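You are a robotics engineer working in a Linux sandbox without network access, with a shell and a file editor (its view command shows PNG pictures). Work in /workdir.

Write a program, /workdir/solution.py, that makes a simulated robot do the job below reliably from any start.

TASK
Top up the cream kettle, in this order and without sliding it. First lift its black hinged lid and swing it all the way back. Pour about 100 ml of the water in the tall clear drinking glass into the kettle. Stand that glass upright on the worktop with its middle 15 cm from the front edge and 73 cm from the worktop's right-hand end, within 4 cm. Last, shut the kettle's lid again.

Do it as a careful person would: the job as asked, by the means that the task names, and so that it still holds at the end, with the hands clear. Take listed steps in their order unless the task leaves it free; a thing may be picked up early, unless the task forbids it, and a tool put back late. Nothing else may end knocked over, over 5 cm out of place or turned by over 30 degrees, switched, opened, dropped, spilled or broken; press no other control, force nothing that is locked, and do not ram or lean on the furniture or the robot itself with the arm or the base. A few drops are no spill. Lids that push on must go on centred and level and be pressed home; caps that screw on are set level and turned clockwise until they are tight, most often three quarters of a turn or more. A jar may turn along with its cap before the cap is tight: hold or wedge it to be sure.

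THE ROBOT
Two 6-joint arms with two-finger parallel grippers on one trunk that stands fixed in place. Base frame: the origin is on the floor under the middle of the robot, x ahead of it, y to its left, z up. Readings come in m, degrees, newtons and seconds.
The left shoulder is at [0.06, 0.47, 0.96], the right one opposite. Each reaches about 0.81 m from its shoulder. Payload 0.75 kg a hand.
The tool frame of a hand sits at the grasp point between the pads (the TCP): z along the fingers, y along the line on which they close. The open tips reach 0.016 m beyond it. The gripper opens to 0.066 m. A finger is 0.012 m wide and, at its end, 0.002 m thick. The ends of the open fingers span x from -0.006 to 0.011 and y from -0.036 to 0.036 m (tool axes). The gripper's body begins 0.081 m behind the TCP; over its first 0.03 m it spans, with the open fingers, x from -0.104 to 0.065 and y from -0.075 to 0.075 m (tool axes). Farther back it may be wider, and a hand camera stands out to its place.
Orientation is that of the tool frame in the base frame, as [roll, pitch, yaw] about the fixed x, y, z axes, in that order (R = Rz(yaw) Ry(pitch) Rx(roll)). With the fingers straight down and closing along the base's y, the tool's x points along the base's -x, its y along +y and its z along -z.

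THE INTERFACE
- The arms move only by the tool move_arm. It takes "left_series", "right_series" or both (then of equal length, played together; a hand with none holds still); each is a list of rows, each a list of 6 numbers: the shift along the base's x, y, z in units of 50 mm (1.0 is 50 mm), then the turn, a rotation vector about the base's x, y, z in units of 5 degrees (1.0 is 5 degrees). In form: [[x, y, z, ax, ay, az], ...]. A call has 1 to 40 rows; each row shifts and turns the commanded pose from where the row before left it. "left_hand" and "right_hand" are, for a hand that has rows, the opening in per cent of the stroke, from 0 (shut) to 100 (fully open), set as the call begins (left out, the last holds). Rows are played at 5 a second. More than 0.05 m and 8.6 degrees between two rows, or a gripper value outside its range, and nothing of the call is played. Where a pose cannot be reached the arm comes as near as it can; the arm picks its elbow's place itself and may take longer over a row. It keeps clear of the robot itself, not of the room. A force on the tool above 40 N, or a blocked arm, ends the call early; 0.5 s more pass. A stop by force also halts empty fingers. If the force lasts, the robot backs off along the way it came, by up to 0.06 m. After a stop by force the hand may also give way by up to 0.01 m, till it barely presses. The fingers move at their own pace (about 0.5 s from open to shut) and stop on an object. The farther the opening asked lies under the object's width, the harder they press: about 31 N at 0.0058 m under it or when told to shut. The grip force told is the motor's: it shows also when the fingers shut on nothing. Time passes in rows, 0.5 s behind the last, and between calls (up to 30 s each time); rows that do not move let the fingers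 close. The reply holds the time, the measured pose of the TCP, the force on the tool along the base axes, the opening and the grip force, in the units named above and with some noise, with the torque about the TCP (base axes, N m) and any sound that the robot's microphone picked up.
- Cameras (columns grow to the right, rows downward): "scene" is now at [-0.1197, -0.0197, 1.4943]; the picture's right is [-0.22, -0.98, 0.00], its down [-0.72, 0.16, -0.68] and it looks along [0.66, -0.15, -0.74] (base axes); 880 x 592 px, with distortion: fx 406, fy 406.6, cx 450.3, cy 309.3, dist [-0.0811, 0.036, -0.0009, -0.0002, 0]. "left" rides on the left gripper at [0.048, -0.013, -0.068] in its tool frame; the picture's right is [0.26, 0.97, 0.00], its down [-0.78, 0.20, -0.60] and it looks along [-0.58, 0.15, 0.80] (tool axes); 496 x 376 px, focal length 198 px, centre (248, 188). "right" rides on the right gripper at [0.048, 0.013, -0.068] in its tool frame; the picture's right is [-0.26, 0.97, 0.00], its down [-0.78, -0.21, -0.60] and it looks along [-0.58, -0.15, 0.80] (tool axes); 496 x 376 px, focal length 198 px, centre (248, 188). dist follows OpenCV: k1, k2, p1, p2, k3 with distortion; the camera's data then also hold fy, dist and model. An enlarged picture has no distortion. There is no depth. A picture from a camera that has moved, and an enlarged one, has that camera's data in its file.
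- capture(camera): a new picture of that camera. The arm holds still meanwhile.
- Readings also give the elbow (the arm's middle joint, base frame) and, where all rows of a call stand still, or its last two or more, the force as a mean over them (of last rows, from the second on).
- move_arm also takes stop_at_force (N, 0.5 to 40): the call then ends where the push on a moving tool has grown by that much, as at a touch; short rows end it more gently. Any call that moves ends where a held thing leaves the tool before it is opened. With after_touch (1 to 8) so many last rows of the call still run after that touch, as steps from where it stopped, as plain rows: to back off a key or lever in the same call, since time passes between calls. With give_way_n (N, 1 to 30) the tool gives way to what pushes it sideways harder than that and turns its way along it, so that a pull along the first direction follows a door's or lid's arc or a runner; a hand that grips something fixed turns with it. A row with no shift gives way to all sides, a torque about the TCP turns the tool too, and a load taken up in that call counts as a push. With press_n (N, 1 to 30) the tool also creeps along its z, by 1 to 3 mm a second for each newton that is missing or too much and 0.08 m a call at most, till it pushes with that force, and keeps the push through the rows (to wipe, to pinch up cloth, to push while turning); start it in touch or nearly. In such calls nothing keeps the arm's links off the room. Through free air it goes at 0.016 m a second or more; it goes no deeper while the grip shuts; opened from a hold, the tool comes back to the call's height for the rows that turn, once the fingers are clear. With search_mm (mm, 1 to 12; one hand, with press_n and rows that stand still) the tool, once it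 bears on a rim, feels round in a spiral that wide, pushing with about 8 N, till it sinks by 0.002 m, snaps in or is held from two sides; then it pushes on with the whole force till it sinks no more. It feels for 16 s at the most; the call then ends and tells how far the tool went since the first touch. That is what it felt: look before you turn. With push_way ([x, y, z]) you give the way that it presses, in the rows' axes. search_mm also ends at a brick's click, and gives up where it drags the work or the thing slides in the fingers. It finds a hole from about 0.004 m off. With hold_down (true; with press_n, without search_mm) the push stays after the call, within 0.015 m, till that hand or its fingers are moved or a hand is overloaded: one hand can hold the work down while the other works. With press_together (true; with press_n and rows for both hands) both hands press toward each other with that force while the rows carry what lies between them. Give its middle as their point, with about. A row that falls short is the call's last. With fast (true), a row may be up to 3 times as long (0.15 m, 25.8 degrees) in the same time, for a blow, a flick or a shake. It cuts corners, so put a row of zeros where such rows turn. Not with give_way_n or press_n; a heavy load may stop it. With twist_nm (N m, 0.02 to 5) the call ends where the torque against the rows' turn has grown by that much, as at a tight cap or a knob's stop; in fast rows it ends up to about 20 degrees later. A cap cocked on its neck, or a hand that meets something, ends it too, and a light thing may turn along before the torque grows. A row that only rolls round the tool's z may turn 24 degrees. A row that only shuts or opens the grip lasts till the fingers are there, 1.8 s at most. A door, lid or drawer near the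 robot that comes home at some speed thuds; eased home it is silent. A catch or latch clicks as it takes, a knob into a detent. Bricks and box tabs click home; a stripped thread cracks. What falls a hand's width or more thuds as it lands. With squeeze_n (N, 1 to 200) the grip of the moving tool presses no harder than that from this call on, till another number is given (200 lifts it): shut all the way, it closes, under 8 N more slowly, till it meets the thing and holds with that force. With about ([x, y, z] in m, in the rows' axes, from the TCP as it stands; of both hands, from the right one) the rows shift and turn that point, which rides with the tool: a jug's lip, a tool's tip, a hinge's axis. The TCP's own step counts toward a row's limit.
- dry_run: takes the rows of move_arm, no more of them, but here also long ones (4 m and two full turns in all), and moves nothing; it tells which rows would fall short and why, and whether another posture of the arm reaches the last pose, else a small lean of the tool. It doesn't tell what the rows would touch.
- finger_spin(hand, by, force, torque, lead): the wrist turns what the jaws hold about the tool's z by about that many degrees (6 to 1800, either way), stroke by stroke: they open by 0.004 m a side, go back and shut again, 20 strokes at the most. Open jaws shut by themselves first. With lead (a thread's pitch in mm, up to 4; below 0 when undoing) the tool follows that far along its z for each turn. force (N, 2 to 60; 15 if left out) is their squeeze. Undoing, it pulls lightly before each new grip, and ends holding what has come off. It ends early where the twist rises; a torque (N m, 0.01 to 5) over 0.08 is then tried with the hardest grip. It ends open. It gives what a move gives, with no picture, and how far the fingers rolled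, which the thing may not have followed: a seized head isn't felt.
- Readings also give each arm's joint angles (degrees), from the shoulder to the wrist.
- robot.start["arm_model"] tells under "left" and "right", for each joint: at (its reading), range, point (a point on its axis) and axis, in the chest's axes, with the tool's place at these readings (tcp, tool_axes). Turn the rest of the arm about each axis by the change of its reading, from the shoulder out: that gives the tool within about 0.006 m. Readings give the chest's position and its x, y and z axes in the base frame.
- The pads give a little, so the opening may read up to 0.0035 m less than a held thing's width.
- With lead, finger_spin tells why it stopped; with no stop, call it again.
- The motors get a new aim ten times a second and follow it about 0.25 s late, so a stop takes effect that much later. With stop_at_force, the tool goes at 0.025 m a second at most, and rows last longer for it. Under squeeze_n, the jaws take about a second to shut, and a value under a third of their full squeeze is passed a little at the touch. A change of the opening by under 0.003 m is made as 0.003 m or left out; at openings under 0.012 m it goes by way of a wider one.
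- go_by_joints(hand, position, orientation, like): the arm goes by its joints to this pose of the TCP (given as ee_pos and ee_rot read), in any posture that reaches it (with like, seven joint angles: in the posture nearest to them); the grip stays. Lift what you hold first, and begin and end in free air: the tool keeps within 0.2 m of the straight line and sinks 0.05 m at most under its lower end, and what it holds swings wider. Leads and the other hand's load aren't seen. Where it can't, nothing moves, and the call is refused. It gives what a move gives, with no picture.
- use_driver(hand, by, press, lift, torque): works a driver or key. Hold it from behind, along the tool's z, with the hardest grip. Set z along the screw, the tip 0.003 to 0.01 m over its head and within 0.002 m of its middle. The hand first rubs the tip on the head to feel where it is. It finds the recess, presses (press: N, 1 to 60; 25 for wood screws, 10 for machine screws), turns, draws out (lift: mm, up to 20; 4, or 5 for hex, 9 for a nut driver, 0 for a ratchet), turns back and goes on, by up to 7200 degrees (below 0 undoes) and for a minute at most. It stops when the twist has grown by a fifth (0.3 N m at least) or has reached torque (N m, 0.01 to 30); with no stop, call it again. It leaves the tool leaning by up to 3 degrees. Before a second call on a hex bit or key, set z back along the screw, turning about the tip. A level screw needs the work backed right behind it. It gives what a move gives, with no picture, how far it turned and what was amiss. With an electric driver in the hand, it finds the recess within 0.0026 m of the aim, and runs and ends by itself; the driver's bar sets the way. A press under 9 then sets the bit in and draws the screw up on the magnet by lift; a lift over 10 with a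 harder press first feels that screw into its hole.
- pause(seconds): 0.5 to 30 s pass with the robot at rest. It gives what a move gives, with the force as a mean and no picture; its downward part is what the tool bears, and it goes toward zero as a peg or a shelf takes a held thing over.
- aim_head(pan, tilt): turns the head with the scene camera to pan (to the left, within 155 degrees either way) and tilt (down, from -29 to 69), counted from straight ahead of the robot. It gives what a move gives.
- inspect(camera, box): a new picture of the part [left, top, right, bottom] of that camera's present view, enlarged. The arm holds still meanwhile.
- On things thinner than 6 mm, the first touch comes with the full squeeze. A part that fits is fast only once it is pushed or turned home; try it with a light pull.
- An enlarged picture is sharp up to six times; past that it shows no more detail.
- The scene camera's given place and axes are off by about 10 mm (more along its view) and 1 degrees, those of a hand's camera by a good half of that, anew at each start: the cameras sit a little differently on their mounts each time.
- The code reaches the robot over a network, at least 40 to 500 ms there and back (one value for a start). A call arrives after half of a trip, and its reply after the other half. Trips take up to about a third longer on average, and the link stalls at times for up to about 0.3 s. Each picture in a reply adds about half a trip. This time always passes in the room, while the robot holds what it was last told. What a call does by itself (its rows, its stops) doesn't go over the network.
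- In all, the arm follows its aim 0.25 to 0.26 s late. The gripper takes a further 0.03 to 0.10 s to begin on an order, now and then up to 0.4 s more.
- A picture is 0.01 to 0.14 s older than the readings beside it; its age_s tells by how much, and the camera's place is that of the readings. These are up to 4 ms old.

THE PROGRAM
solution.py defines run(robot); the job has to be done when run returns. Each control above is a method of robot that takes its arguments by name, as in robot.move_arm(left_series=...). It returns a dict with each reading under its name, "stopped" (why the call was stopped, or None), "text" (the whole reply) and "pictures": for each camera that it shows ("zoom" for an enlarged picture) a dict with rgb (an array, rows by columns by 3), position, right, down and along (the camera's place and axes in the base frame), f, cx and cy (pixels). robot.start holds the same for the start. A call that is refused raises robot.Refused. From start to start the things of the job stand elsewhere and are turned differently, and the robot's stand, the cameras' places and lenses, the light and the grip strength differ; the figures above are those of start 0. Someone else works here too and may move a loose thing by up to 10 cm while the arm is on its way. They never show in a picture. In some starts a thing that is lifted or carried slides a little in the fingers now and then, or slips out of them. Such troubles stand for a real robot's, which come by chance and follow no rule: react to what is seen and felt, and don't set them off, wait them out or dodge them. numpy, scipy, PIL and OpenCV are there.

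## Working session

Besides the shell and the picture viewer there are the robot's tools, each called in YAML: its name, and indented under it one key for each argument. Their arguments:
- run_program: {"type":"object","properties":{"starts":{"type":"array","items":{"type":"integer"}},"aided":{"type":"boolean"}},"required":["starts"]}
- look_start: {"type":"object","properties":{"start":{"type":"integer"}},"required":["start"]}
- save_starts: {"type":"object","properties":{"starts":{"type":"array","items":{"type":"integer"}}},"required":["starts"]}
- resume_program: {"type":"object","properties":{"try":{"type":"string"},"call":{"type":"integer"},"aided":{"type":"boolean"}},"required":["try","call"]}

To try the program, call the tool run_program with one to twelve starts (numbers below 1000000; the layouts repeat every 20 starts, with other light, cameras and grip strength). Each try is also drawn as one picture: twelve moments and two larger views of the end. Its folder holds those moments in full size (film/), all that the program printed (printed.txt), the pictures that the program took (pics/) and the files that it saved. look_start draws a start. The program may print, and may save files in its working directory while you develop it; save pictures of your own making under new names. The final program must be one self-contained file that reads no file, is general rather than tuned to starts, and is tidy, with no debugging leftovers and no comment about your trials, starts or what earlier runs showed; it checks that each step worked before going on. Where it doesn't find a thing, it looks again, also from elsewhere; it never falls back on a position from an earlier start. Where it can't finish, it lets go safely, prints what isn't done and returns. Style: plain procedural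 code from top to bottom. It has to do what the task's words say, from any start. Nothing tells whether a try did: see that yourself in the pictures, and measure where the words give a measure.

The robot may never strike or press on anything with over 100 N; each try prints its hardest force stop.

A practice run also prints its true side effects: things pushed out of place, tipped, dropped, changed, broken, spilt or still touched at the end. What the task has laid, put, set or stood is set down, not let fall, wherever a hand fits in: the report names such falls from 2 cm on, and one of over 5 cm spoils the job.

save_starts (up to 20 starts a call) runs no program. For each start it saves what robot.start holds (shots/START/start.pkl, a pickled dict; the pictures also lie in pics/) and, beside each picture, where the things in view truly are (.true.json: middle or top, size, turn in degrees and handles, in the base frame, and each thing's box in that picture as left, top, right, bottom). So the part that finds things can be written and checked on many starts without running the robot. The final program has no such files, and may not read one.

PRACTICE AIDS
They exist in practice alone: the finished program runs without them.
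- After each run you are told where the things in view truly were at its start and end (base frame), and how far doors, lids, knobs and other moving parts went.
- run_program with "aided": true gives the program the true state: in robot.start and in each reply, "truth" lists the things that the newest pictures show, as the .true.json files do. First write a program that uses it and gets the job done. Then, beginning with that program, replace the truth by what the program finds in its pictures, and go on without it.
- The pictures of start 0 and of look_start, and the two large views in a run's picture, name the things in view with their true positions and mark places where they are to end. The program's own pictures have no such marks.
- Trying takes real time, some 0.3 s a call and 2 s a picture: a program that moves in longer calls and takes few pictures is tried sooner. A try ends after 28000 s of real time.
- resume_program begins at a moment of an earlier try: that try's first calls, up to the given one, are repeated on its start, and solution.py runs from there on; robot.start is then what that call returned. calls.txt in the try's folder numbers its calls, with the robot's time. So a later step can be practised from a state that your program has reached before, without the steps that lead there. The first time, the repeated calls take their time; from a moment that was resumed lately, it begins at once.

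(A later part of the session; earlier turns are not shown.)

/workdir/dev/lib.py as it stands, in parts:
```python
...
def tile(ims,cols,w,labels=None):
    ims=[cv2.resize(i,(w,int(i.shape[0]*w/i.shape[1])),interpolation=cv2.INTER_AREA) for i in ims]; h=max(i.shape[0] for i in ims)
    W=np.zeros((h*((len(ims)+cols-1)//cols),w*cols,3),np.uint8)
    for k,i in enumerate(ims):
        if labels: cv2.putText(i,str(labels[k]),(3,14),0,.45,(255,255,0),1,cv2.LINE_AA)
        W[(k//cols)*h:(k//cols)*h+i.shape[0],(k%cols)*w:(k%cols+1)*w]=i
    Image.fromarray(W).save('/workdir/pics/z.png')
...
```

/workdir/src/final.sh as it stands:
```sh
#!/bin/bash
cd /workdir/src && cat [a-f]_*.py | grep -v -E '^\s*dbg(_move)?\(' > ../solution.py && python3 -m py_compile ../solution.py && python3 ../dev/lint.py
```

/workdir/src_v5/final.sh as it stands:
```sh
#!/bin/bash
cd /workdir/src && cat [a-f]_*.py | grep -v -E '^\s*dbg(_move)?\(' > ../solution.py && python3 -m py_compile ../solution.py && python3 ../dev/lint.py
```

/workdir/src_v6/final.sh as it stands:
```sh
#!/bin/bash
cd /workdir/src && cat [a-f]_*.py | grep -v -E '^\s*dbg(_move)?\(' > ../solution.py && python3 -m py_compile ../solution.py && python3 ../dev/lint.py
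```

run_program:
  starts: [323,320,139,109,83,88]

```text
start 323: the program ran to its end; ended at 270 s after 168 calls; force stops 0; side effects: none; picture: runs/044_start323/film.png
truly, at the start (base frame, m): kettle lid middle [0.498, -0.052, 1.109], turned to -0.0 degrees (shut 0.0, open 82.0); tall glass middle [0.461, -0.372, 0.985], turned -24.0 degrees; kettle middle [0.471, -0.059, 1.008], turned -165.0 degrees; deep worktop top [0.72, 0.12, 0.91], turned -90.0 degrees
truly, at the end (base frame, m): kettle lid middle [0.497, -0.053, 1.109], turned to -0.0 degrees (shut 0.0, open 82.0); tall glass middle [0.491, 0.15, 0.985], turned 49.0 degrees; kettle middle [0.47, -0.059, 1.008], turned -165.0 degrees; deep worktop top [0.72, 0.12, 0.91], turned -90.0 degrees
truly, parts that move: kettle lid turns from 0 (shut) to 82 (open) degrees: -0 at the start, -0 to 82 on the way, -0 at the end; kettle switch turns from 0 (shut) to 14 (open) degrees: -0 at the start, -0 to -0 on the way, 0 at the end; tea drawer slides from 0 (shut) to 400 (open) mm: 0 at the start, 0 to 0 on the way, 0 at the end; cutlery drawer slides from 0 (shut) to 400 (open) mm: 0 at the start, 0 to 0 on the way, 0 at the end
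Done: 94 ml poured.

start 320: the program ran to its end; ended at 394 s after 226 calls; force stops 0; side effects: none; picture: runs/044_start320/film.png
truly, at the start (base frame, m): kettle lid middle [0.438, -0.089, 1.109], turned to -0.0 degrees (shut 0.0, open 82.0); tall glass middle [0.45, -0.25, 0.985], turned -62.0 degrees; kettle middle [0.449, -0.063, 1.008], turned 68.0 degrees; deep worktop top [0.67, 0.12, 0.91], turned -90.0 degrees; dirty teaspoon middle [0.6, 0.34, 0.917], turned -78.0 degrees
truly, at the end (base frame, m): kettle lid middle [0.439, -0.088, 1.109], turned to -0.0 degrees (shut 0.0, open 82.0); tall glass middle [0.441, 0.151, 0.985], turned -22.0 degrees; kettle middle [0.45, -0.062, 1.008], turned 67.0 degrees; deep worktop top [0.67, 0.12, 0.91], turned -90.0 degrees
truly, parts that move: kettle lid turns from 0 (shut) to 82 (open) degrees: -0 at the start, -0 to 82 on the way, -0 at the end; tea drawer slides from 0 (shut) to 400 (open) mm: 0 at the start, 0 to 0 on the way, 0 at the end; kettle switch turns from 0 (shut) to 14 (open) degrees: 0 at the start, 0 to 0 on the way, 0 at the end; cutlery drawer slides from 0 (shut) to 400 (open) mm: 0 at the start, 0 to 0 on the way, 0 at the end
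Trying again: the glass has slid in the fingers.
Trying again: the glass has slid in the fingers.
Trying again: the glass has slid in the fingers.
Done: 105 ml poured.

start 139: the program ran to its end; ended at 248 s after 131 calls; force stops 0; side effects: none; picture: runs/044_start139/film.png
truly, at the start (base frame, m): kettle lid middle [0.453, -0.033, 1.109], turned to -0.0 degrees (shut 0.0, open 82.0); tall glass middle [0.463, -0.306, 0.985], turned 67.0 degrees; kettle middle [0.45, -0.061, 1.008], turned -95.0 degrees; deep worktop top [0.72, 0.12, 0.91], turned -90.0 degrees
truly, at the end (base frame, m): kettle lid middle [0.453, -0.034, 1.109], turned to -0.0 degrees (shut 0.0, open 82.0); tall glass middle [0.487, 0.154, 0.985], turned 127.0 degrees; kettle middle [0.449, -0.062, 1.008], turned -96.0 degrees; deep worktop top [0.72, 0.12, 0.91], turned -90.0 degrees
truly, parts that move: kettle lid turns from 0 (shut) to 82 (open) degrees: -0 at the start, -0 to 82 on the way, -0 at the end; kettle switch turns from 0 (shut) to 14 (open) degrees: -0 at the start, -0 to -0 on the way, 0 at the end; tea drawer slides from 0 (shut) to 400 (open) mm: 0 at the start, 0 to 0 on the way, 0 at the end; cutlery drawer slides from 0 (shut) to 400 (open) mm: 0 at the start, 0 to 0 on the way, 0 at the end
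Done: 100 ml poured.

start 109: the program ran to its end; ended at 236 s after 137 calls; force stops 0; side effects: none; picture: runs/044_start109/film.png
truly, at the start (base frame, m): kettle lid middle [0.352, -0.121, 1.109], turned to -0.0 degrees (shut 0.0, open 82.0); tall glass middle [0.337, -0.304, 0.985], turned 91.0 degrees; kettle middle [0.379, -0.113, 1.008], turned 19.0 degrees; deep worktop top [0.62, 0.12, 0.91], turned -90.0 degrees; dirty teaspoon middle [0.55, 0.34, 0.917], turned -78.0 degrees; dirty cereal bowl middle [0.652, 0.482, 0.95], turned -90.0 degrees; dirty side plate middle [0.655, 0.485, 0.92], turned -50.0 degrees; dish towel middle [0.645, -0.372, 0.914], its own corners [[0.511, -0.21, 0.913], [0.521, -0.544, 0.913], [0.779, -0.533, 0.913], [0.767, -0.199, 0.914]], 99% lying open; cutlery drawer middle [0.443, 0.534, 0.748], slid to 0.0 (shut 0.0, open 0.4); dirty mug middle [0.665, 0.325, 0.957], turned -140.0 degrees
truly, at the end (base frame, m): kettle lid middle [0.353, -0.123, 1.109], turned to -0.0 degrees (shut 0.0, open 82.0); tall glass middle [0.395, 0.145, 0.985], turned 132.0 degrees; kettle middle [0.379, -0.114, 1.008], turned 20.0 degrees; deep worktop top [0.62, 0.12, 0.91], turned -90.0 degrees; right wall cupboard door middle [0.689, 0.433, 1.752], turned to 0.0 degrees (shut 0.0, open 100.0)
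truly, parts that move: kettle lid turns from 0 (shut) to 82 (open) degrees: -0 at the start, -0 to 82 on the way, -0 at the end; cutlery drawer slides from 0 (shut) to 400 (open) mm: 0 at the start, 0 to 0 on the way, 0 at the end; tea drawer slides from 0 (shut) to 400 (open) mm: 0 at the start, 0 to 0 on the way, 0 at the end; kettle switch turns from 0 (shut) to 14 (open) degrees: 0 at the start, 0 to 0 on the way, 0 at the end; right wall cupboard door turns from 0 (shut) to 100 (open) degrees: 0 at the start, 0 to 0 on the way, 0 at the end
Done: 100 ml poured.

start 83: the program ran to its end; ended at 381 s after 217 calls; force stops 0; side effects: none; picture: runs/044_start83/film.png
truly, at the start (base frame, m): kettle lid middle [0.498, -0.052, 1.109], turned to -0.0 degrees (shut 0.0, open 82.0); tall glass middle [0.461, -0.372, 0.985], turned -24.0 degrees; kettle middle [0.471, -0.059, 1.008], turned -165.0 degrees; deep worktop top [0.72, 0.12, 0.91], turned -90.0 degrees
truly, at the end (base frame, m): kettle lid middle [0.497, -0.05, 1.109], turned to -0.0 degrees (shut 0.0, open 82.0); tall glass middle [0.49, 0.149, 0.985], turned 81.0 degrees; kettle middle [0.47, -0.057, 1.008], turned -165.0 degrees; deep worktop top [0.72, 0.12, 0.91], turned -90.0 degrees
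truly, parts that move: kettle lid turns from 0 (shut) to 82 (open) degrees: -0 at the start, -0 to 82 on the way, -0 at the end; kettle switch turns from 0 (shut) to 14 (open) degrees: -0 at the start, -0 to -0 on the way, 0 at the end; tea drawer slides from 0 (shut) to 400 (open) mm: 0 at the start, 0 to 0 on the way, 0 at the end; cutlery drawer slides from 0 (shut) to 400 (open) mm: 0 at the start, 0 to 0 on the way, 0 at the end
Trying again: the glass has slid in the fingers.
Done: 109 ml poured.

start 88: the program ran to its end; ended at 287 s after 167 calls; force stops 0; side effects: none; picture: runs/044_start88/film.png
truly, at the start (base frame, m): kettle lid middle [0.407, -0.102, 1.109], turned to -0.0 degrees (shut 0.0, open 82.0); tall glass middle [0.474, -0.349, 0.985], turned 32.0 degrees; kettle middle [0.433, -0.093, 1.008], turned 20.0 degrees; deep worktop top [0.67, 0.07, 0.91], turned -90.0 degrees; dirty teaspoon middle [0.6, 0.29, 0.917], turned -78.0 degrees
truly, at the end (base frame, m): kettle lid middle [0.408, -0.103, 1.109], turned to -0.0 degrees (shut 0.0, open 82.0); tall glass middle [0.439, 0.102, 0.985], turned 79.0 degrees; kettle middle [0.434, -0.093, 1.008], turned 22.0 degrees; deep worktop top [0.67, 0.07, 0.91], turned -90.0 degrees
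truly, parts that move: kettle lid turns from 0 (shut) to 82 (open) degrees: -0 at the start, -0 to 81.9 on the way, -0 at the end; tea drawer slides from 0 (shut) to 400 (open) mm: 0 at the start, 0 to 0 on the way, 0 at the end; kettle switch turns from 0 (shut) to 14 (open) degrees: 0 at the start, 0 to 0 on the way, 0 at the end; cutlery drawer slides from 0 (shut) to 400 (open) mm: 0 at the start, 0 to 0 on the way, 0 at the end
Done: 95 ml poured.
```

```bash
cd /workdir; for s in 323 320 139 109 83 88; do echo "== $s"; grep -E "rim |TROUBLE|STOPPED|tilt |STEP" runs/044_start$s/log.txt | sed -E 's/\[([0-9]+)\] rim (-?[0-9]+)\.[0-9]+ \[ *(-?[0-9]+)\. +-?[0-9]+\. +(-?[0-9]+)\. +-?[0-9]+\. +(-?[0-9]+)\.\] stay (-?[0-9]+).*/\1:\2\/\6(\3,\4,\5)/' | sed -E 's/to goal.*//; s/d[0-9]+ //' | tr '\n' ' ' | cut -c1-1900; echo; done
```

```text
== 323
[10] STEP poured 0.0 lid 0  [44] STEP poured 0.017 lid 81  56:14/12(-0,57,-4) 60:13/15(-1,57,-4) 62:9/7(-1,58,-7) 64:13/14(-2,57,-4) 68:3/4(-2,59,-7) [71] tilt 78.141 reached 77.716  73:12/10(-2,57,-4) 75:8/10(-2,58,-6) 77:16/8(-5,55,-5) 79:17/16(-5,55,-6) [84] STOPPED move_arm stopped in row 8 (right hand): the force on the tool changed by as much as was asked; the commanded pose now lies on the row's line, as far along as the tool got [91] STEP poured 92.274 lid 81  103:4/10(3,60,-8) 107:5/11(3,58,-5) 109:9/12(2,59,-7) 111:10/14(2,57,-4) 113:10/10(2,57,-3) 115:8/12(2,59,-6) 117:9/11(3,57,-4) [122] STOPPED move_arm stopped in row 9 (right hand): the force on the tool changed by as much as was asked; the commanded pose now lies on the row's line, as far along as the tool got [129] STEP poured 94.743 lid 81  142:4/2(0,56,-6) 146:-0/2(0,56,0) [151] STOPPED move_arm stopped in row 9 (left hand): the force on the tool changed by as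 much as was asked; the commanded pose now lies on the row's line, as far along as the tool got [158] STEP poured 93.547 lid 81  [168] STEP poured 93.514 lid 0  

== 320
[10] STEP poured 0.0 lid 0  [43] STEP poured 0.064 lid 82.0  54:11/11(-0,60,-0) 58:14/14(-1,59,-0) 60:16/16(-1,59,-2) 62:17/17(0,59,-2) 66:17/16(-0,59,-1) [69] tilt 76.256 reached 76.016  71:17/17(-1,60,-0) 73:11/11(-1,59,-0) 75:17/5(-4,57,-5) 77:19/7(-4,57,-5) [82] STOPPED move_arm stopped in row 8 (right hand): the force on the tool changed by as much as was asked; the commanded pose now lies on the row's line, as far along as the tool got [89] STEP poured 103.239 lid 81  99:15/4(5,57,-0) 103:14/13(6,57,-1) 105:20/19(6,54,-2) 107:19/19(5,54,-2) 109:19/19(5,54,-2) [114] STOPPED move_arm stopped in row 9 (right hand): the force on the tool changed by as much as was asked; the commanded pose now lies on the row's line, as far along as the tool got [121] STEP poured 104.291 lid 80  132:-0/0(0,51,0) 136:21/1(3,23,-8) [137] TROUBLE the glass has slid in the fingers 138:21/20(3,23,-9) 140:22/20(2,24,-5) [152] STEP poured 103.775 lid 80  163:-0/1(0,60,0) 167:24/1(-2,27,-10) [168] TROUBLE the glass has slid in the fingers 169:25/24(-2,26,-9) 171:20/-7(-18,6,-12) [172] TROUBLE the glass has slid in the fingers 173:19/19(-18,6,-14) 175:26/26(-18,5,-15) [180] STOPPED move_arm stopped in row 5 (left hand): the force on the tool changed by as much as was asked; the commanded pose now lies on the row's line, as far along as the tool got [181] STOPPED move_arm stopped in row 5 (left hand): the force on the tool changed by as much as was asked; the commanded pose now lies on the row's line, as far along as the tool got [188] STEP poured 103.88 lid 82  200:-0/0(0,56,0) 204:-0/0(0,54,0) [209] STOPPED move_arm stopped in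 row 6 (left hand): the force on the tool changed by as much as was asked; the commanded pose now lies on the row's line, as far along as the tool got [216] STEP poured 104.885 lid 80  [226] STEP poured 104.746 lid 0  

== 139
[10] STEP poured 0.0 lid 0  [44] STEP poured 0.006 lid 82.0  55:-0/4(0,60,0) 59:-0/3(0,57,0) 61:-0/3(0,60,0) 63:-0/5(0,56,0) 65:-0/5(0,54,0) 67:-0/5(0,60,0) [72] STOPPED move_arm stopped in row 3 (right hand): the force on the tool changed by as much as was asked; the commanded pose now lies on the row's line, as far along as the tool got [79] STEP poured 1.779 lid 82.0  91:5/4(0,60,1) 95:12/12(0,59,-0) 97:13/12(-1,60,0) 101:12/12(1,59,-1) [104] tilt 80.367 reached 80.813  106:9/9(-1,60,1) 108:11/10(1,58,-1) 110:14/13(-1,60,-0) [115] STOPPED move_arm stopped in row 10 (left hand): the force on the tool changed by as much as was asked; the commanded pose now lies on the row's line, as far along as the tool got [122] STEP poured 99.66 lid 82.0  [131] STEP poured 99.722 lid 0  

== 109
[10] STEP poured 0.0 lid 0  [46] STEP poured 0.031 lid 81  57:3/10(2,62,-9) 61:4/11(2,61,-8) 63:9/10(-3,58,-5) 67:9/3(-3,58,-5) [70] tilt 76.942 reached 77.008  72:12/5(-9,57,-4) 74:12/10(-8,57,-7) 76:12/11(-8,57,-5) [81] STOPPED move_arm stopped in row 6 (right hand): the force on the tool changed by as much as was asked; the commanded pose now lies on the row's line, as far along as the tool got [88] STEP poured 97.799 lid 81  99:-0/6(0,57,0) 103:-0/7(0,57,0) 105:-0/5(0,60,0) 107:-0/10(0,54,0) 109:-0/9(0,57,0) 111:2/9(6,63,-9) 113:-0/10(0,60,0) 115:-0/10(0,56,0) [127] STEP poured 100.432 lid 81  [137] STEP poured 100.369 lid 0  

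== 83
[10] STEP poured 0.0 lid 0  [43] STEP poured 0.06 lid 81  57:13/9(5,61,-0) 61:17/16(1,60,-2) 63:13/12(-2,61,-3) 65:17/17(0,59,-3) 69:9/8(-3,61,-1) [72] tilt 79.904 reached 79.09  74:18/18(0,57,-3) 76:15/3(-1,54,-6) 78:21/21(-2,54,-5) 80:23/22(-1,54,-5) [85] STOPPED move_arm stopped in row 7 (right hand): the force on the tool changed by as much as was asked; the commanded pose now lies on the row's line, as far along as the tool got [92] STEP poured 81.798 lid 81  102:13/13(2,59,-1) 106:12/11(2,59,-0) 108:15/11(-4,61,1) 110:15/14(2,59,-1) 114:7/8(-0,59,2) [117] tilt 80.967 reached 80.746  119:19/18(3,59,-2) 121:12/12(-1,61,-2) 123:16/15(2,59,-2) 125:13/13(2,59,-1) [130] STOPPED move_arm stopped in row 7 (right hand): the force on the tool changed by as much as was asked; the commanded pose now lies on the row's line, as far along as the tool got [137] STEP poured 105.985 lid 81  148:18/17(-0,60,-1) 152:19/14(-0,55,-3) 154:22/21(-1,56,-3) 156:19/15(-2,56,-2) 158:26/24(-1,55,-3) 160:23/21(-1,56,-2) 162:19/-1(-2,48,-6) [163] TROUBLE the glass has slid in the fingers 164:19/16(-2,48,-4) 166:19/19(-2,48,-6) [171] STOPPED move_arm stopped in row 10 (right hand): the force on the tool changed by as much as was asked; the commanded pose now lies on the row's line, as far along as the tool got [178] STEP poured 109.818 lid 81  191:4/4(-3,59,-3) 195:3/0(-10,60,-5) [200] STOPPED move_arm stopped in row 8 (left hand): the force on the tool changed by as much as was asked; the commanded pose now lies on the row's line, as far along as the tool got [207] STEP poured 109.204 lid 81  [217] STEP poured 109.193 lid 0  

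== 88
[10] STEP poured 0.0 lid 0  [44] STEP poured 0.109 lid 82.0  55:9/13(3,60,-2) 59:10/14(2,60,-2) 61:10/9(2,59,-2) 63:10/13(2,60,-2) 65:13/14(2,60,-2) 69:8/10(2,60,-2) [72] tilt 76.57 reached 76.632  74:13/14(1,60,-2) 76:11/12(1,59,-2) 78:10/12(2,60,-2) 80:12/13(1,60,-2) [85] STOPPED move_arm stopped in row 7 (right hand): the force on the tool changed by as much as was asked; the commanded pose now lies on the row's line, as far along as the tool got [92] STEP poured 94.46 lid 82.0  103:4/9(13,57,-2) 107:6/13(5,61,-3) 109:9/12(5,60,-3) 111:11/12(4,60,-3) 113:8/10(5,61,-3) 115:9/12(5,60,-3) 117:8/10(4,61,-3) [129] STEP poured 94.961 lid 82.0  141:13/13(2,60,-0) 145:15/15(2,60,-1) [150] STOPPED move_arm stopped in row 9 (left hand): the force on the tool changed by as much as was asked; the commanded pose now lies on the row's line, as far along as the tool got [157] STEP poured 94.939 lid 82.0  [167] STEP poured 94.825 lid 0  
```

View /workdir/runs/044_start320/film.png

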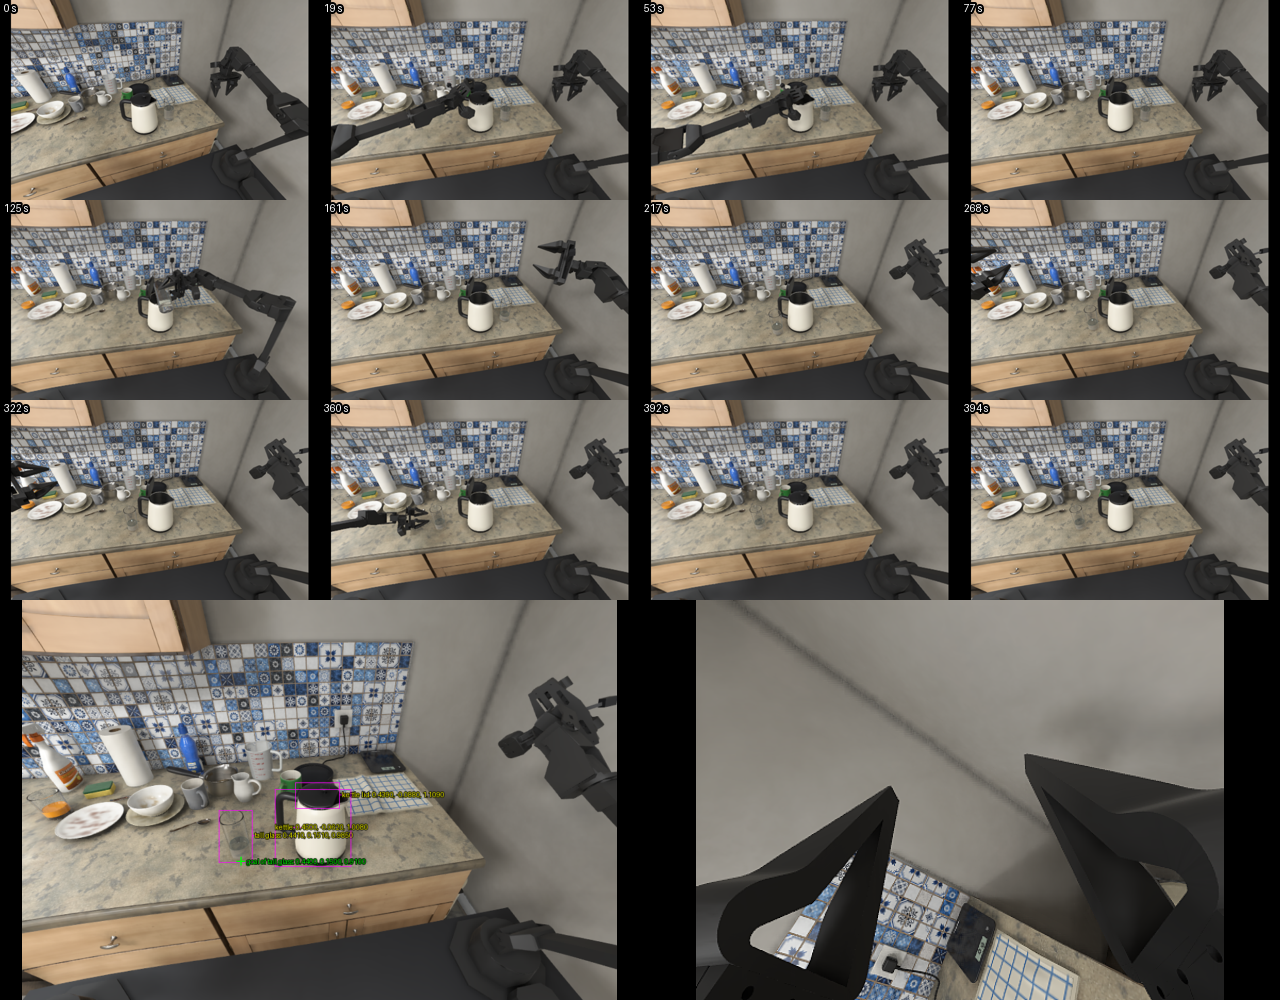

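```bash
cd /workdir && bash src/final.sh && cp solution.py final_e.py && sed -n '/^def rim_evidence/,/^def nominal_mount/p;/^def glass_pose/,/^def carry(/p' solution.py
```

```text
unused top-level: set()
unused in glass_shape {'eye'}
unused in finger_shape {'eye'}
1612 lines; long: []
False False
def rim_evidence(cam, middles, axes):
    """How well a picture from close by bears out the rim's dark band at each of these middles and
    axes. A stretch that is out of the picture or lies against a dark ground does not count."""
    ring, along, _ = arc(RIM_R, 0, np.arange(0, 360, 7.5))
    P = middles[:, None] + ring @ flip(axes)
    across, image = unit(np.cross(along @ flip(axes), P - cam["position"])), shades(cam, 0.7)
    a, b, c, d = (sample(image, project(cam, P + w * across)) for w in (-0.0017, -0.0003, 0.0003, 0.0017))
    band, ground = np.minimum(b, c), np.minimum(a, d)
    light = (np.maximum(ground, band) - np.percentile(image, 10) - 0.15) / 0.4
    return np.nansum(np.clip((ground - band) / 0.2, 0, 1) - 0.45 * np.clip(light, 0, 1), -1)


def glass_in_fingers(cam, foot, axes):
    """The held glass's foot and axes, given its last ones; all in the tool frame, as is the camera.
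    It can slide and swing in the plane of the pads. Seen edge-on, the rim looks like any dark line,
    so only an open ring can show that the glass has moved."""
    upright = side_hold()[1]

    def placed(states):
        return states[:, :3] @ upright.T, upright @ rotation(states[:, 3:])

    def scores(states, opening):
        middles, turned = placed(states)
        is_open = ((cam["position"] - middles) * turned[..., 2]).sum(1) > opening
        off_pads = (middles - turned[..., 2] * states[:, 2:3]) @ upright[:, :2] / [0.007, 0.001]
        unlikely = (off_pads ** 2).sum(1) + ((states[:, 3:5] / [1.5, 6]) ** 2).sum(1)
        return rim_evidence(cam, middles, turned) * is_open - unlikely / 2

    def refined(state, opening):
        for size in (1.3, 1, 0.6, 0.3):
            near = state + np.vstack([[0] * 6, DICE.normal(size=(400, 6))]) * [0.001, 0.0007, 0.001, 1, 1.5, 0] * size
            state = near[scores(near, opening).argmax()]
        return scores(state[None], opening)[0], state

    last = np.r_[(foot + axes[:, 2] * GLASS_H) @ upright, swing_between(Z, axes[:, 2] @ upright)]
    states = grid(np.arange(-0.024, 0.022, 0.0015), [0], np.arange(0, 0.067, 0.0015), [0], np.arange(-15, 16, 3), [0])
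    best = np.argsort(-scores(states, 0.015))[:8]
    score, state = max((refined(state, 0.015) for state in states[best]), key=lambda found: found[0])
    if score < max(7.5, refined(last, -np.inf)[0] + 4):
        return foot, axes
    (middle,), (axes,) = placed(state[None])
    return middle - axes[:, 2] * GLASS_H, axes


def nominal_mount(hand):
def glass_pose(bot, key="hold"):
    """The held glass's foot and axes. "hold" is how it lies in the tool frame once the head camera
    has made good the arm's error, "seen" how the hand's own camera sees it there."""
    p, R = pose(bot, bot["grip"][0])
    return p + R @ bot[key][0], R @ bot[key][1]


def move_hold(bot, key, old, new):
    """Moves the glass in the tool frame as from one placing to another."""
    (p, R), (foot, axes) = pose(bot, bot["grip"][0]), glass_pose(bot, key)
    swing = rotation(swing_between(axes_of(old)[:, 2], axes_of(new)[:, 2]))
    bot[key] = R.T @ (new[:3] + swing @ (foot - old[:3]) - p), R.T @ swing @ axes


def check_hold(bot):
    """Looks at the glass with the hand's camera and allows for a slide in the fingers.
    Returns True if it has slid far since the last look."""
    hand, (foot, axes) = bot["grip"][0], bot["seen"]
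    if not holds_glass(bot, hand):
        raise Trouble("the glass slipped out")
    cam = with_pose(call(bot, "capture", camera=hand)["pictures"][hand], *bot["mount"][hand][:2])
    bot["seen"] = glass_in_fingers(cam, foot, axes)
    bot["hold"] = bot["hold"][0] + bot["seen"][0] - foot, bot["seen"][1] @ axes.T @ bot["hold"][1]
    return np.linalg.norm(bot["seen"][0] - foot) > 0.015


def look_at_held_glass(bot, standing=False):
    """Measures with the head camera where the upright glass is. Its distance follows from its height
    while it stands, and from the place of its axis if it has slid far unnoticed."""
    hand, (foot, axes) = bot["grip"][0], glass_pose(bot)
    expected = np.r_[foot + axes[:, 2] * GLASS_H, 0, swing_between(Z, axes[:, 2])[:2], 0]
    zoom = without_arms(head_zoom(bot, expected[:3] - Z * 0.04, 0.115), balls_of(bot, hand))
    far_off = (Z, ["hold"]) if standing else (X + Y, ["hold", "seen"])
    for span, least, known, keys in ((0.025, 0.55, Z * standing, ["hold"]), (0.06, 0.7, *far_off)):
        x, shown = rim_in_zoom(zoom, expected, span, 0.1 if standing else 2)
        sight = x[:3] - zoom["position"]
        x[:3] += sight * ((expected - x)[:3] @ (known * sight)) / (sight @ (known * sight) + 1e-9)
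        if shown > least:
            for key in keys:
                move_hold(bot, key, expected, x)
            return


def carry(bot, room, end):
```

run_program:
  starts: [330,331,332,333,334,335,336,337,338,339,340,341]

```text
start 330: the program ran to its end; ended at 300 s after 136 calls; force stops 0; side effects: none; picture: runs/045_start330/film.png
truly, at the start (base frame, m): kettle lid middle [0.39, -0.022, 1.109], turned to -0.0 degrees (shut 0.0, open 82.0); tall glass middle [0.356, -0.307, 0.985], turned -4.0 degrees; kettle middle [0.372, -0.001, 1.008], turned 133.0 degrees; deep worktop top [0.62, 0.17, 0.91], turned -90.0 degrees; dirty teaspoon middle [0.55, 0.39, 0.917], turned -78.0 degrees; dirty cereal bowl middle [0.652, 0.532, 0.95], turned -90.0 degrees; dirty side plate middle [0.655, 0.535, 0.92], turned -50.0 degrees; dirty mug middle [0.665, 0.375, 0.957], turned -140.0 degrees; dish towel middle [0.645, -0.322, 0.914], its own corners [[0.511, -0.16, 0.913], [0.521, -0.494, 0.913], [0.779, -0.483, 0.913], [0.767, -0.149, 0.914]], 99% lying open; cutlery drawer middle [0.443, 0.584, 0.748], slid to 0.0 (shut 0.0, open 0.4)
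truly, at the end (base frame, m): kettle lid middle [0.391, -0.021, 1.109], turned to -0.0 degrees (shut 0.0, open 82.0); tall glass middle [0.389, 0.198, 0.985], turned 56.0 degrees; kettle middle [0.372, -0.001, 1.008], turned 133.0 degrees; deep worktop top [0.62, 0.17, 0.91], turned -90.0 degrees; kettle switch middle [0.425, 0.083, 0.932], turned to 0.0 degrees (shut 0.0, open 14.0); dirty teaspoon middle [0.55, 0.39, 0.917], turned -78.0 degrees
truly, parts that move: kettle lid turns from 0 (shut) to 82 (open) degrees: -0 at the start, -0 to 82 on the way, -0 at the end; cutlery drawer slides from 0 (shut) to 400 (open) mm: 0 at the start, 0 to 0 on the way, 0 at the end; kettle switch turns from 0 (shut) to 14 (open) degrees: -0 at the start, -0 to -0 on the way, 0 at the end; tea drawer slides from 0 (shut) to 400 (open) mm: 0 at the start, 0 to 0 on the way, 0 at the end
Done: 107 ml poured.

start 331: the program ran to its end; ended at 284 s after 129 calls; force stops 0; side effects: none; picture: runs/045_start331/film.png
truly, at the start (base frame, m): kettle lid middle [0.429, 0.046, 1.109], turned to -0.0 degrees (shut 0.0, open 82.0); tall glass middle [0.396, -0.256, 0.985], turned 114.0 degrees; kettle middle [0.421, 0.019, 1.008], turned -104.0 degrees; deep worktop top [0.62, 0.17, 0.91], turned -90.0 degrees; dirty teaspoon middle [0.55, 0.39, 0.917], turned -78.0 degrees; dirty cereal bowl middle [0.652, 0.532, 0.95], turned -90.0 degrees; dirty side plate middle [0.655, 0.535, 0.92], turned -50.0 degrees; dirty mug middle [0.665, 0.375, 0.957], turned -140.0 degrees; dish towel middle [0.645, -0.322, 0.914], its own corners [[0.511, -0.16, 0.913], [0.521, -0.494, 0.913], [0.779, -0.483, 0.913], [0.767, -0.149, 0.914]], 99% lying open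; cutlery drawer middle [0.443, 0.584, 0.748], slid to 0.0 (shut 0.0, open 0.4)
truly, at the end (base frame, m): kettle lid middle [0.429, 0.045, 1.109], turned to -0.0 degrees (shut 0.0, open 82.0); tall glass middle [0.385, 0.211, 0.985], turned 160.0 degrees; kettle middle [0.422, 0.018, 1.008], turned -104.0 degrees; deep worktop top [0.62, 0.17, 0.91], turned -90.0 degrees
truly, parts that move: kettle lid turns from 0 (shut) to 82 (open) degrees: -0 at the start, -0 to 82 on the way, -0 at the end; cutlery drawer slides from 0 (shut) to 400 (open) mm: 0 at the start, 0 to 0 on the way, 0 at the end; kettle switch turns from 0 (shut) to 14 (open) degrees: -0 at the start, -0 to -0 on the way, 0 at the end; tea drawer slides from 0 (shut) to 400 (open) mm: 0 at the start, 0 to 0 on the way, 0 at the end
Done: 93 ml poured.

start 332: the program ran to its end; ended at 347 s after 203 calls; force stops 0; side effects: none; picture: runs/045_start332/film.png
truly, at the start (base frame, m): kettle lid middle [0.486, -0.086, 1.109], turned to -0.0 degrees (shut 0.0, open 82.0); tall glass middle [0.527, -0.349, 0.985], turned 56.0 degrees; kettle middle [0.492, -0.058, 1.008], turned 79.0 degrees; deep worktop top [0.72, 0.12, 0.91], turned -90.0 degrees
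truly, at the end (base frame, m): kettle lid middle [0.488, -0.085, 1.109], turned to -0.0 degrees (shut 0.0, open 82.0); tall glass middle [0.49, 0.151, 0.985], turned 86.0 degrees; kettle middle [0.493, -0.057, 1.008], turned 81.0 degrees; deep worktop top [0.72, 0.12, 0.91], turned -90.0 degrees
truly, parts that move: kettle lid turns from 0 (shut) to 82 (open) degrees: -0 at the start, -0 to 82 on the way, -0 at the end; tea drawer slides from 0 (shut) to 400 (open) mm: 0 at the start, 0 to 0 on the way, 0 at the end; kettle switch turns from 0 (shut) to 14 (open) degrees: 0 at the start, 0 to 0 on the way, 0 at the end; kitchen scale tare button slides from 0 (shut) to 2 (open) mm: -0 at the start, -0 to -0 on the way, -0 at the end; cutlery drawer slides from 0 (shut) to 400 (open) mm: 0 at the start, 0 to 0 on the way, 0 at the end
Trying again: the glass has slid in the fingers.
Done: 97 ml poured.

start 333: the program ran to its end; ended at 269 s after 130 calls; force stops 0; side effects: none; picture: runs/045_start333/film.png
truly, at the start (base frame, m): kettle lid middle [0.451, 0.044, 1.109], turned to -0.0 degrees (shut 0.0, open 82.0); tall glass middle [0.413, -0.167, 0.985], turned 175.0 degrees; kettle middle [0.425, 0.033, 1.008], turned -156.0 degrees; deep worktop top [0.62, 0.17, 0.91], turned -90.0 degrees; dirty teaspoon middle [0.55, 0.39, 0.917], turned -78.0 degrees; dirty cereal bowl middle [0.652, 0.532, 0.95], turned -90.0 degrees; kettle switch middle [0.364, 0.112, 0.932], turned to -0.0 degrees (shut 0.0, open 14.0); dirty side plate middle [0.655, 0.535, 0.92], turned -50.0 degrees; dirty mug middle [0.665, 0.375, 0.957], turned -140.0 degrees; cutlery drawer middle [0.443, 0.584, 0.748], slid to 0.0 (shut 0.0, open 0.4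); dish towel middle [0.645, -0.322, 0.914], its own corners [[0.511, -0.16, 0.913], [0.521, -0.494, 0.913], [0.779, -0.483, 0.913], [0.767, -0.149, 0.914]], 99% lying open
truly, at the end (base frame, m): kettle lid middle [0.45, 0.045, 1.109], turned to -0.0 degrees (shut 0.0, open 82.0); tall glass middle [0.389, 0.2, 0.985], turned -144.0 degrees; kettle middle [0.424, 0.034, 1.008], turned -156.0 degrees; deep worktop top [0.62, 0.17, 0.91], turned -90.0 degrees; dirty cereal bowl middle [0.652, 0.532, 0.95], turned -90.0 degrees; dirty teaspoon middle [0.55, 0.39, 0.917], turned -78.0 degrees; dirty side plate middle [0.655, 0.535, 0.92], turned -50.0 degrees
truly, parts that move: kettle lid turns from 0 (shut) to 82 (open) degrees: -0 at the start, -0 to 81.9 on the way, -0 at the end; kettle switch turns from 0 (shut) to 14 (open) degrees: -0 at the start, -0 to -0 on the way, 0 at the end; cutlery drawer slides from 0 (shut) to 400 (open) mm: 0 at the start, 0 to 0 on the way, 0 at the end; tea drawer slides from 0 (shut) to 400 (open) mm: 0 at the start, 0 to 0 on the way, 0 at the end
Done: 113 ml poured.

start 334: the program ran to its end; ended at 241 s after 128 calls; force stops 0; side effects: none; picture: runs/045_start334/film.png
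truly, at the start (base frame, m): kettle lid middle [0.47, -0.05, 1.109], turned to -0.0 degrees (shut 0.0, open 82.0); tall glass middle [0.437, -0.324, 0.985], turned 154.0 degrees; kettle middle [0.468, -0.022, 1.008], turned 96.0 degrees; deep worktop top [0.67, 0.17, 0.91], turned -90.0 degrees; dirty teaspoon middle [0.6, 0.39, 0.917], turned -78.0 degrees
truly, at the end (base frame, m): kettle lid middle [0.471, -0.047, 1.109], turned to -0.0 degrees (shut 0.0, open 82.0); tall glass middle [0.445, 0.203, 0.985], turned -141.0 degrees; kettle middle [0.468, -0.02, 1.008], turned 98.0 degrees; deep worktop top [0.67, 0.17, 0.91], turned -90.0 degrees
truly, parts that move: kettle lid turns from 0 (shut) to 82 (open) degrees: -0 at the start, -0 to 82 on the way, -0 at the end; tea drawer slides from 0 (shut) to 400 (open) mm: 0 at the start, 0 to 0 on the way, 0 at the end; kettle switch turns from 0 (shut) to 14 (open) degrees: -0 at the start, -0 to -0 on the way, 0 at the end
Done: 97 ml poured.

start 335: the program ran to its end; ended at 230 s after 132 calls; force stops 0; side effects: none; picture: runs/045_start335/film.png
truly, at the start (base frame, m): kettle lid middle [0.529, -0.014, 1.109], turned to -0.0 degrees (shut 0.0, open 82.0); tall glass middle [0.431, -0.24, 0.985], turned -126.0 degrees; kettle middle [0.522, 0.013, 1.008], turned 104.0 degrees; deep worktop top [0.72, 0.17, 0.91], turned -90.0 degrees; dirty teaspoon middle [0.65, 0.39, 0.917], turned -78.0 degrees
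truly, at the end (base frame, m): kettle lid middle [0.53, -0.013, 1.109], turned to -0.0 degrees (shut 0.0, open 82.0); tall glass middle [0.492, 0.2, 0.985], turned -54.0 degrees; kettle middle [0.523, 0.014, 1.008], turned 105.0 degrees; deep worktop top [0.72, 0.17, 0.91], turned -90.0 degrees
truly, parts that move: kettle lid turns from 0 (shut) to 82 (open) degrees: -0 at the start, -0 to 82 on the way, -0 at the end; kettle switch turns from 0 (shut) to 14 (open) degrees: -0 at the start, -0 to -0 on the way, 0 at the end; tea drawer slides from 0 (shut) to 400 (open) mm: 0 at the start, 0 to 0 on the way, 0 at the end
Done: 99 ml poured.

start 336: the program ran to its end; ended at 234 s after 131 calls; force stops 0; side effects: none; picture: runs/045_start336/film.png
truly, at the start (base frame, m): kettle lid middle [0.538, -0.007, 1.109], turned to -0.0 degrees (shut 0.0, open 82.0); tall glass middle [0.507, -0.236, 0.985], turned -1.0 degrees; kettle middle [0.515, -0.023, 1.008], turned -142.0 degrees; deep worktop top [0.72, 0.12, 0.91], turned -90.0 degrees
truly, at the end (base frame, m): kettle lid middle [0.537, -0.009, 1.109], turned to -0.0 degrees (shut 0.0, open 82.0); tall glass middle [0.491, 0.148, 0.985], turned 58.0 degrees; kettle middle [0.514, -0.025, 1.008], turned -144.0 degrees; deep worktop top [0.72, 0.12, 0.91], turned -90.0 degrees
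truly, parts that move: kettle lid turns from 0 (shut) to 82 (open) degrees: -0 at the start, -0 to 82 on the way, -0 at the end; kettle switch turns from 0 (shut) to 14 (open) degrees: -0 at the start, -0 to -0 on the way, 0 at the end; tea drawer slides from 0 (shut) to 400 (open) mm: 0 at the start, 0 to 0 on the way, 0 at the end; cutlery drawer slides from 0 (shut) to 400 (open) mm: 0 at the start, 0 to 0 on the way, 0 at the end
Done: 108 ml poured.

start 337: the program ran to its end; ended at 239 s after 134 calls; force stops 0; side effects: none; picture: runs/045_start337/film.png
truly, at the start (base frame, m): kettle lid middle [0.551, -0.072, 1.109], turned to -0.0 degrees (shut 0.0, open 82.0); tall glass middle [0.479, -0.24, 0.985], turned -89.0 degrees; kettle middle [0.532, -0.052, 1.008], turned 135.0 degrees; deep worktop top [0.72, 0.12, 0.91], turned -90.0 degrees
truly, at the end (base frame, m): kettle lid middle [0.55, -0.072, 1.109], turned to -0.0 degrees (shut 0.0, open 82.0); tall glass middle [0.494, 0.151, 0.985], turned -51.0 degrees; kettle middle [0.53, -0.052, 1.008], turned 135.0 degrees; deep worktop top [0.72, 0.12, 0.91], turned -90.0 degrees
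truly, parts that move: kettle lid turns from 0 (shut) to 82 (open) degrees: -0 at the start, -0 to 82 on the way, -0 at the end; kettle switch turns from 0 (shut) to 14 (open) degrees: -0 at the start, -0 to -0 on the way, 0 at the end; tea drawer slides from 0 (shut) to 400 (open) mm: 0 at the start, 0 to 0 on the way, 0 at the end
Done: 105 ml poured.

start 338: the program ran to its end; ended at 313 s after 161 calls; force stops 0; side effects: none; picture: runs/045_start338/film.png
truly, at the start (base frame, m): kettle lid middle [0.368, -0.029, 1.109], turned to -0.0 degrees (shut 0.0, open 82.0); tall glass middle [0.395, -0.234, 0.985], turned -166.0 degrees; kettle middle [0.379, -0.003, 1.008], turned 68.0 degrees; deep worktop top [0.62, 0.17, 0.91], turned -90.0 degrees; dirty teaspoon middle [0.55, 0.39, 0.917], turned -78.0 degrees; dirty cereal bowl middle [0.652, 0.532, 0.95], turned -90.0 degrees; dirty side plate middle [0.655, 0.535, 0.92], turned -50.0 degrees; dirty mug middle [0.665, 0.375, 0.957], turned -140.0 degrees; cutlery drawer middle [0.443, 0.584, 0.748], slid to 0.0 (shut 0.0, open 0.4); dish towel middle [0.645, -0.322, 0.914], its own corners [[0.511, -0.16, 0.913], [0.521, -0.494, 0.913], [0.779, -0.483, 0.913], [0.767, -0.149, 0.914]], 99% lying open
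truly, at the end (base frame, m): kettle lid middle [0.368, -0.027, 1.109], turned to -0.0 degrees (shut 0.0, open 82.0); tall glass middle [0.388, 0.197, 0.985], turned -127.0 degrees; kettle middle [0.38, -0.001, 1.008], turned 66.0 degrees; deep worktop top [0.62, 0.17, 0.91], turned -90.0 degrees; dirty cereal bowl middle [0.652, 0.532, 0.95], turned -90.0 degrees; dirty teaspoon middle [0.55, 0.39, 0.917], turned -78.0 degrees
truly, parts that move: kettle lid turns from 0 (shut) to 82 (open) degrees: -0 at the start, -0 to 82 on the way, -0 at the end; cutlery drawer slides from 0 (shut) to 400 (open) mm: 0 at the start, 0 to 0 on the way, 0 at the end; tea drawer slides from 0 (shut) to 400 (open) mm: 0 at the start, 0 to 0 on the way, 0 at the end; kettle switch turns from 0 (shut) to 14 (open) degrees: 0 at the start, 0 to 0 on the way, 0 at the end
Trying again: the glass has slid in the fingers.
Done: 115 ml poured.

start 339: the program ran to its end; ended at 240 s after 132 calls; force stops 0; side effects: none; picture: runs/045_start339/film.png
truly, at the start (base frame, m): kettle lid middle [0.453, -0.033, 1.109], turned to -0.0 degrees (shut 0.0, open 82.0); tall glass middle [0.463, -0.306, 0.985], turned 67.0 degrees; kettle middle [0.45, -0.061, 1.008], turned -95.0 degrees; deep worktop top [0.72, 0.12, 0.91], turned -90.0 degrees
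truly, at the end (base frame, m): kettle lid middle [0.454, -0.034, 1.109], turned to -0.0 degrees (shut 0.0, open 82.0); tall glass middle [0.485, 0.164, 0.985], turned 121.0 degrees; kettle middle [0.45, -0.061, 1.008], turned -97.0 degrees; deep worktop top [0.72, 0.12, 0.91], turned -90.0 degrees
truly, parts that move: kettle lid turns from 0 (shut) to 82 (open) degrees: -0 at the start, -0 to 82 on the way, -0 at the end; kettle switch turns from 0 (shut) to 14 (open) degrees: -0 at the start, -0 to -0 on the way, 0 at the end; tea drawer slides from 0 (shut) to 400 (open) mm: 0 at the start, 0 to 0 on the way, 0 at the end; cutlery drawer slides from 0 (shut) to 400 (open) mm: 0 at the start, 0 to 0 on the way, 0 at the end
Done: 98 ml poured.

start 340: the program ran to its end; ended at 321 s after 163 calls; force stops 0; side effects: none; picture: runs/045_start340/film.png
truly, at the start (base frame, m): kettle lid middle [0.438, -0.089, 1.109], turned to -0.0 degrees (shut 0.0, open 82.0); tall glass middle [0.45, -0.25, 0.985], turned -62.0 degrees; kettle middle [0.449, -0.063, 1.008], turned 68.0 degrees; deep worktop top [0.67, 0.12, 0.91], turned -90.0 degrees; dirty teaspoon middle [0.6, 0.34, 0.917], turned -78.0 degrees
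truly, at the end (base frame, m): kettle lid middle [0.44, -0.085, 1.109], turned to -0.0 degrees (shut 0.0, open 82.0); tall glass middle [0.439, 0.155, 0.985], turned -31.0 degrees; kettle middle [0.451, -0.06, 1.008], turned 67.0 degrees; deep worktop top [0.67, 0.12, 0.91], turned -90.0 degrees
truly, parts that move: kettle lid turns from 0 (shut) to 82 (open) degrees: -0 at the start, -0 to 82 on the way, -0 at the end; tea drawer slides from 0 (shut) to 400 (open) mm: 0 at the start, 0 to 0 on the way, 0 at the end; kettle switch turns from 0 (shut) to 14 (open) degrees: 0 at the start, 0 to 0 on the way, 0 at the end; cutlery drawer slides from 0 (shut) to 400 (open) mm: 0 at the start, 0 to 0 on the way, 0 at the end
Done: 103 ml poured.

start 341: the program ran to its end; ended at 239 s after 133 calls; force stops 0; side effects: none; picture: runs/045_start341/film.png
truly, at the start (base frame, m): kettle lid middle [0.432, -0.031, 1.109], turned to -0.0 degrees (shut 0.0, open 82.0); tall glass middle [0.346, -0.356, 0.985], turned 45.0 degrees; kettle middle [0.441, -0.058, 1.008], turned -70.0 degrees; deep worktop top [0.62, 0.12, 0.91], turned -90.0 degrees; dirty teaspoon middle [0.55, 0.34, 0.917], turned -78.0 degrees; dirty cereal bowl middle [0.652, 0.482, 0.95], turned -90.0 degrees; kettle switch middle [0.358, -0.113, 0.932], turned to -0.0 degrees (shut 0.0, open 14.0); dirty side plate middle [0.655, 0.485, 0.92], turned -50.0 degrees; dish towel middle [0.645, -0.372, 0.914], its own corners [[0.511, -0.21, 0.913], [0.521, -0.544, 0.913], [0.779, -0.533, 0.913], [0.767, -0.199, 0.914]], 99% lying open; cutlery drawer middle [0.443, 0.534, 0.748], slid to 0.0 (shut 0.0, open 0.4); dirty mug middle [0.665, 0.325, 0.957], turned -140.0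 degrees
truly, at the end (base frame, m): kettle lid middle [0.431, -0.031, 1.109], turned to -0.0 degrees (shut 0.0, open 82.0); tall glass middle [0.388, 0.158, 0.985], turned 92.0 degrees; kettle middle [0.44, -0.057, 1.008], turned -70.0 degrees; deep worktop top [0.62, 0.12, 0.91], turned -90.0 degrees; kettle switch middle [0.358, -0.113, 0.932], turned to 0.0 degrees (shut 0.0, open 14.0)
truly, parts that move: kettle lid turns from 0 (shut) to 82 (open) degrees: -0 at the start, -0 to 82 on the way, -0 at the end; kettle switch turns from 0 (shut) to 14 (open) degrees: -0 at the start, -0 to -0 on the way, 0 at the end; cutlery drawer slides from 0 (shut) to 400 (open) mm: 0 at the start, 0 to 0 on the way, 0 at the end; tea drawer slides from 0 (shut) to 400 (open) mm: 0 at the start, 0 to 0 on the way, 0 at the end
Done: 95 ml poured.
```

```bash
cd /workdir && python3 - <<'EOF'
exec(open('/workdir/dev/lib.py').read())
ims=[np.array(Image.open(f'runs/045_start{s}/film.png').convert('RGB'))[680:930,120:560] for s in range(330,342)]
tile(ims,4,440,list(range(330,342)))
EOF
echo ok
```

```text
ok
```

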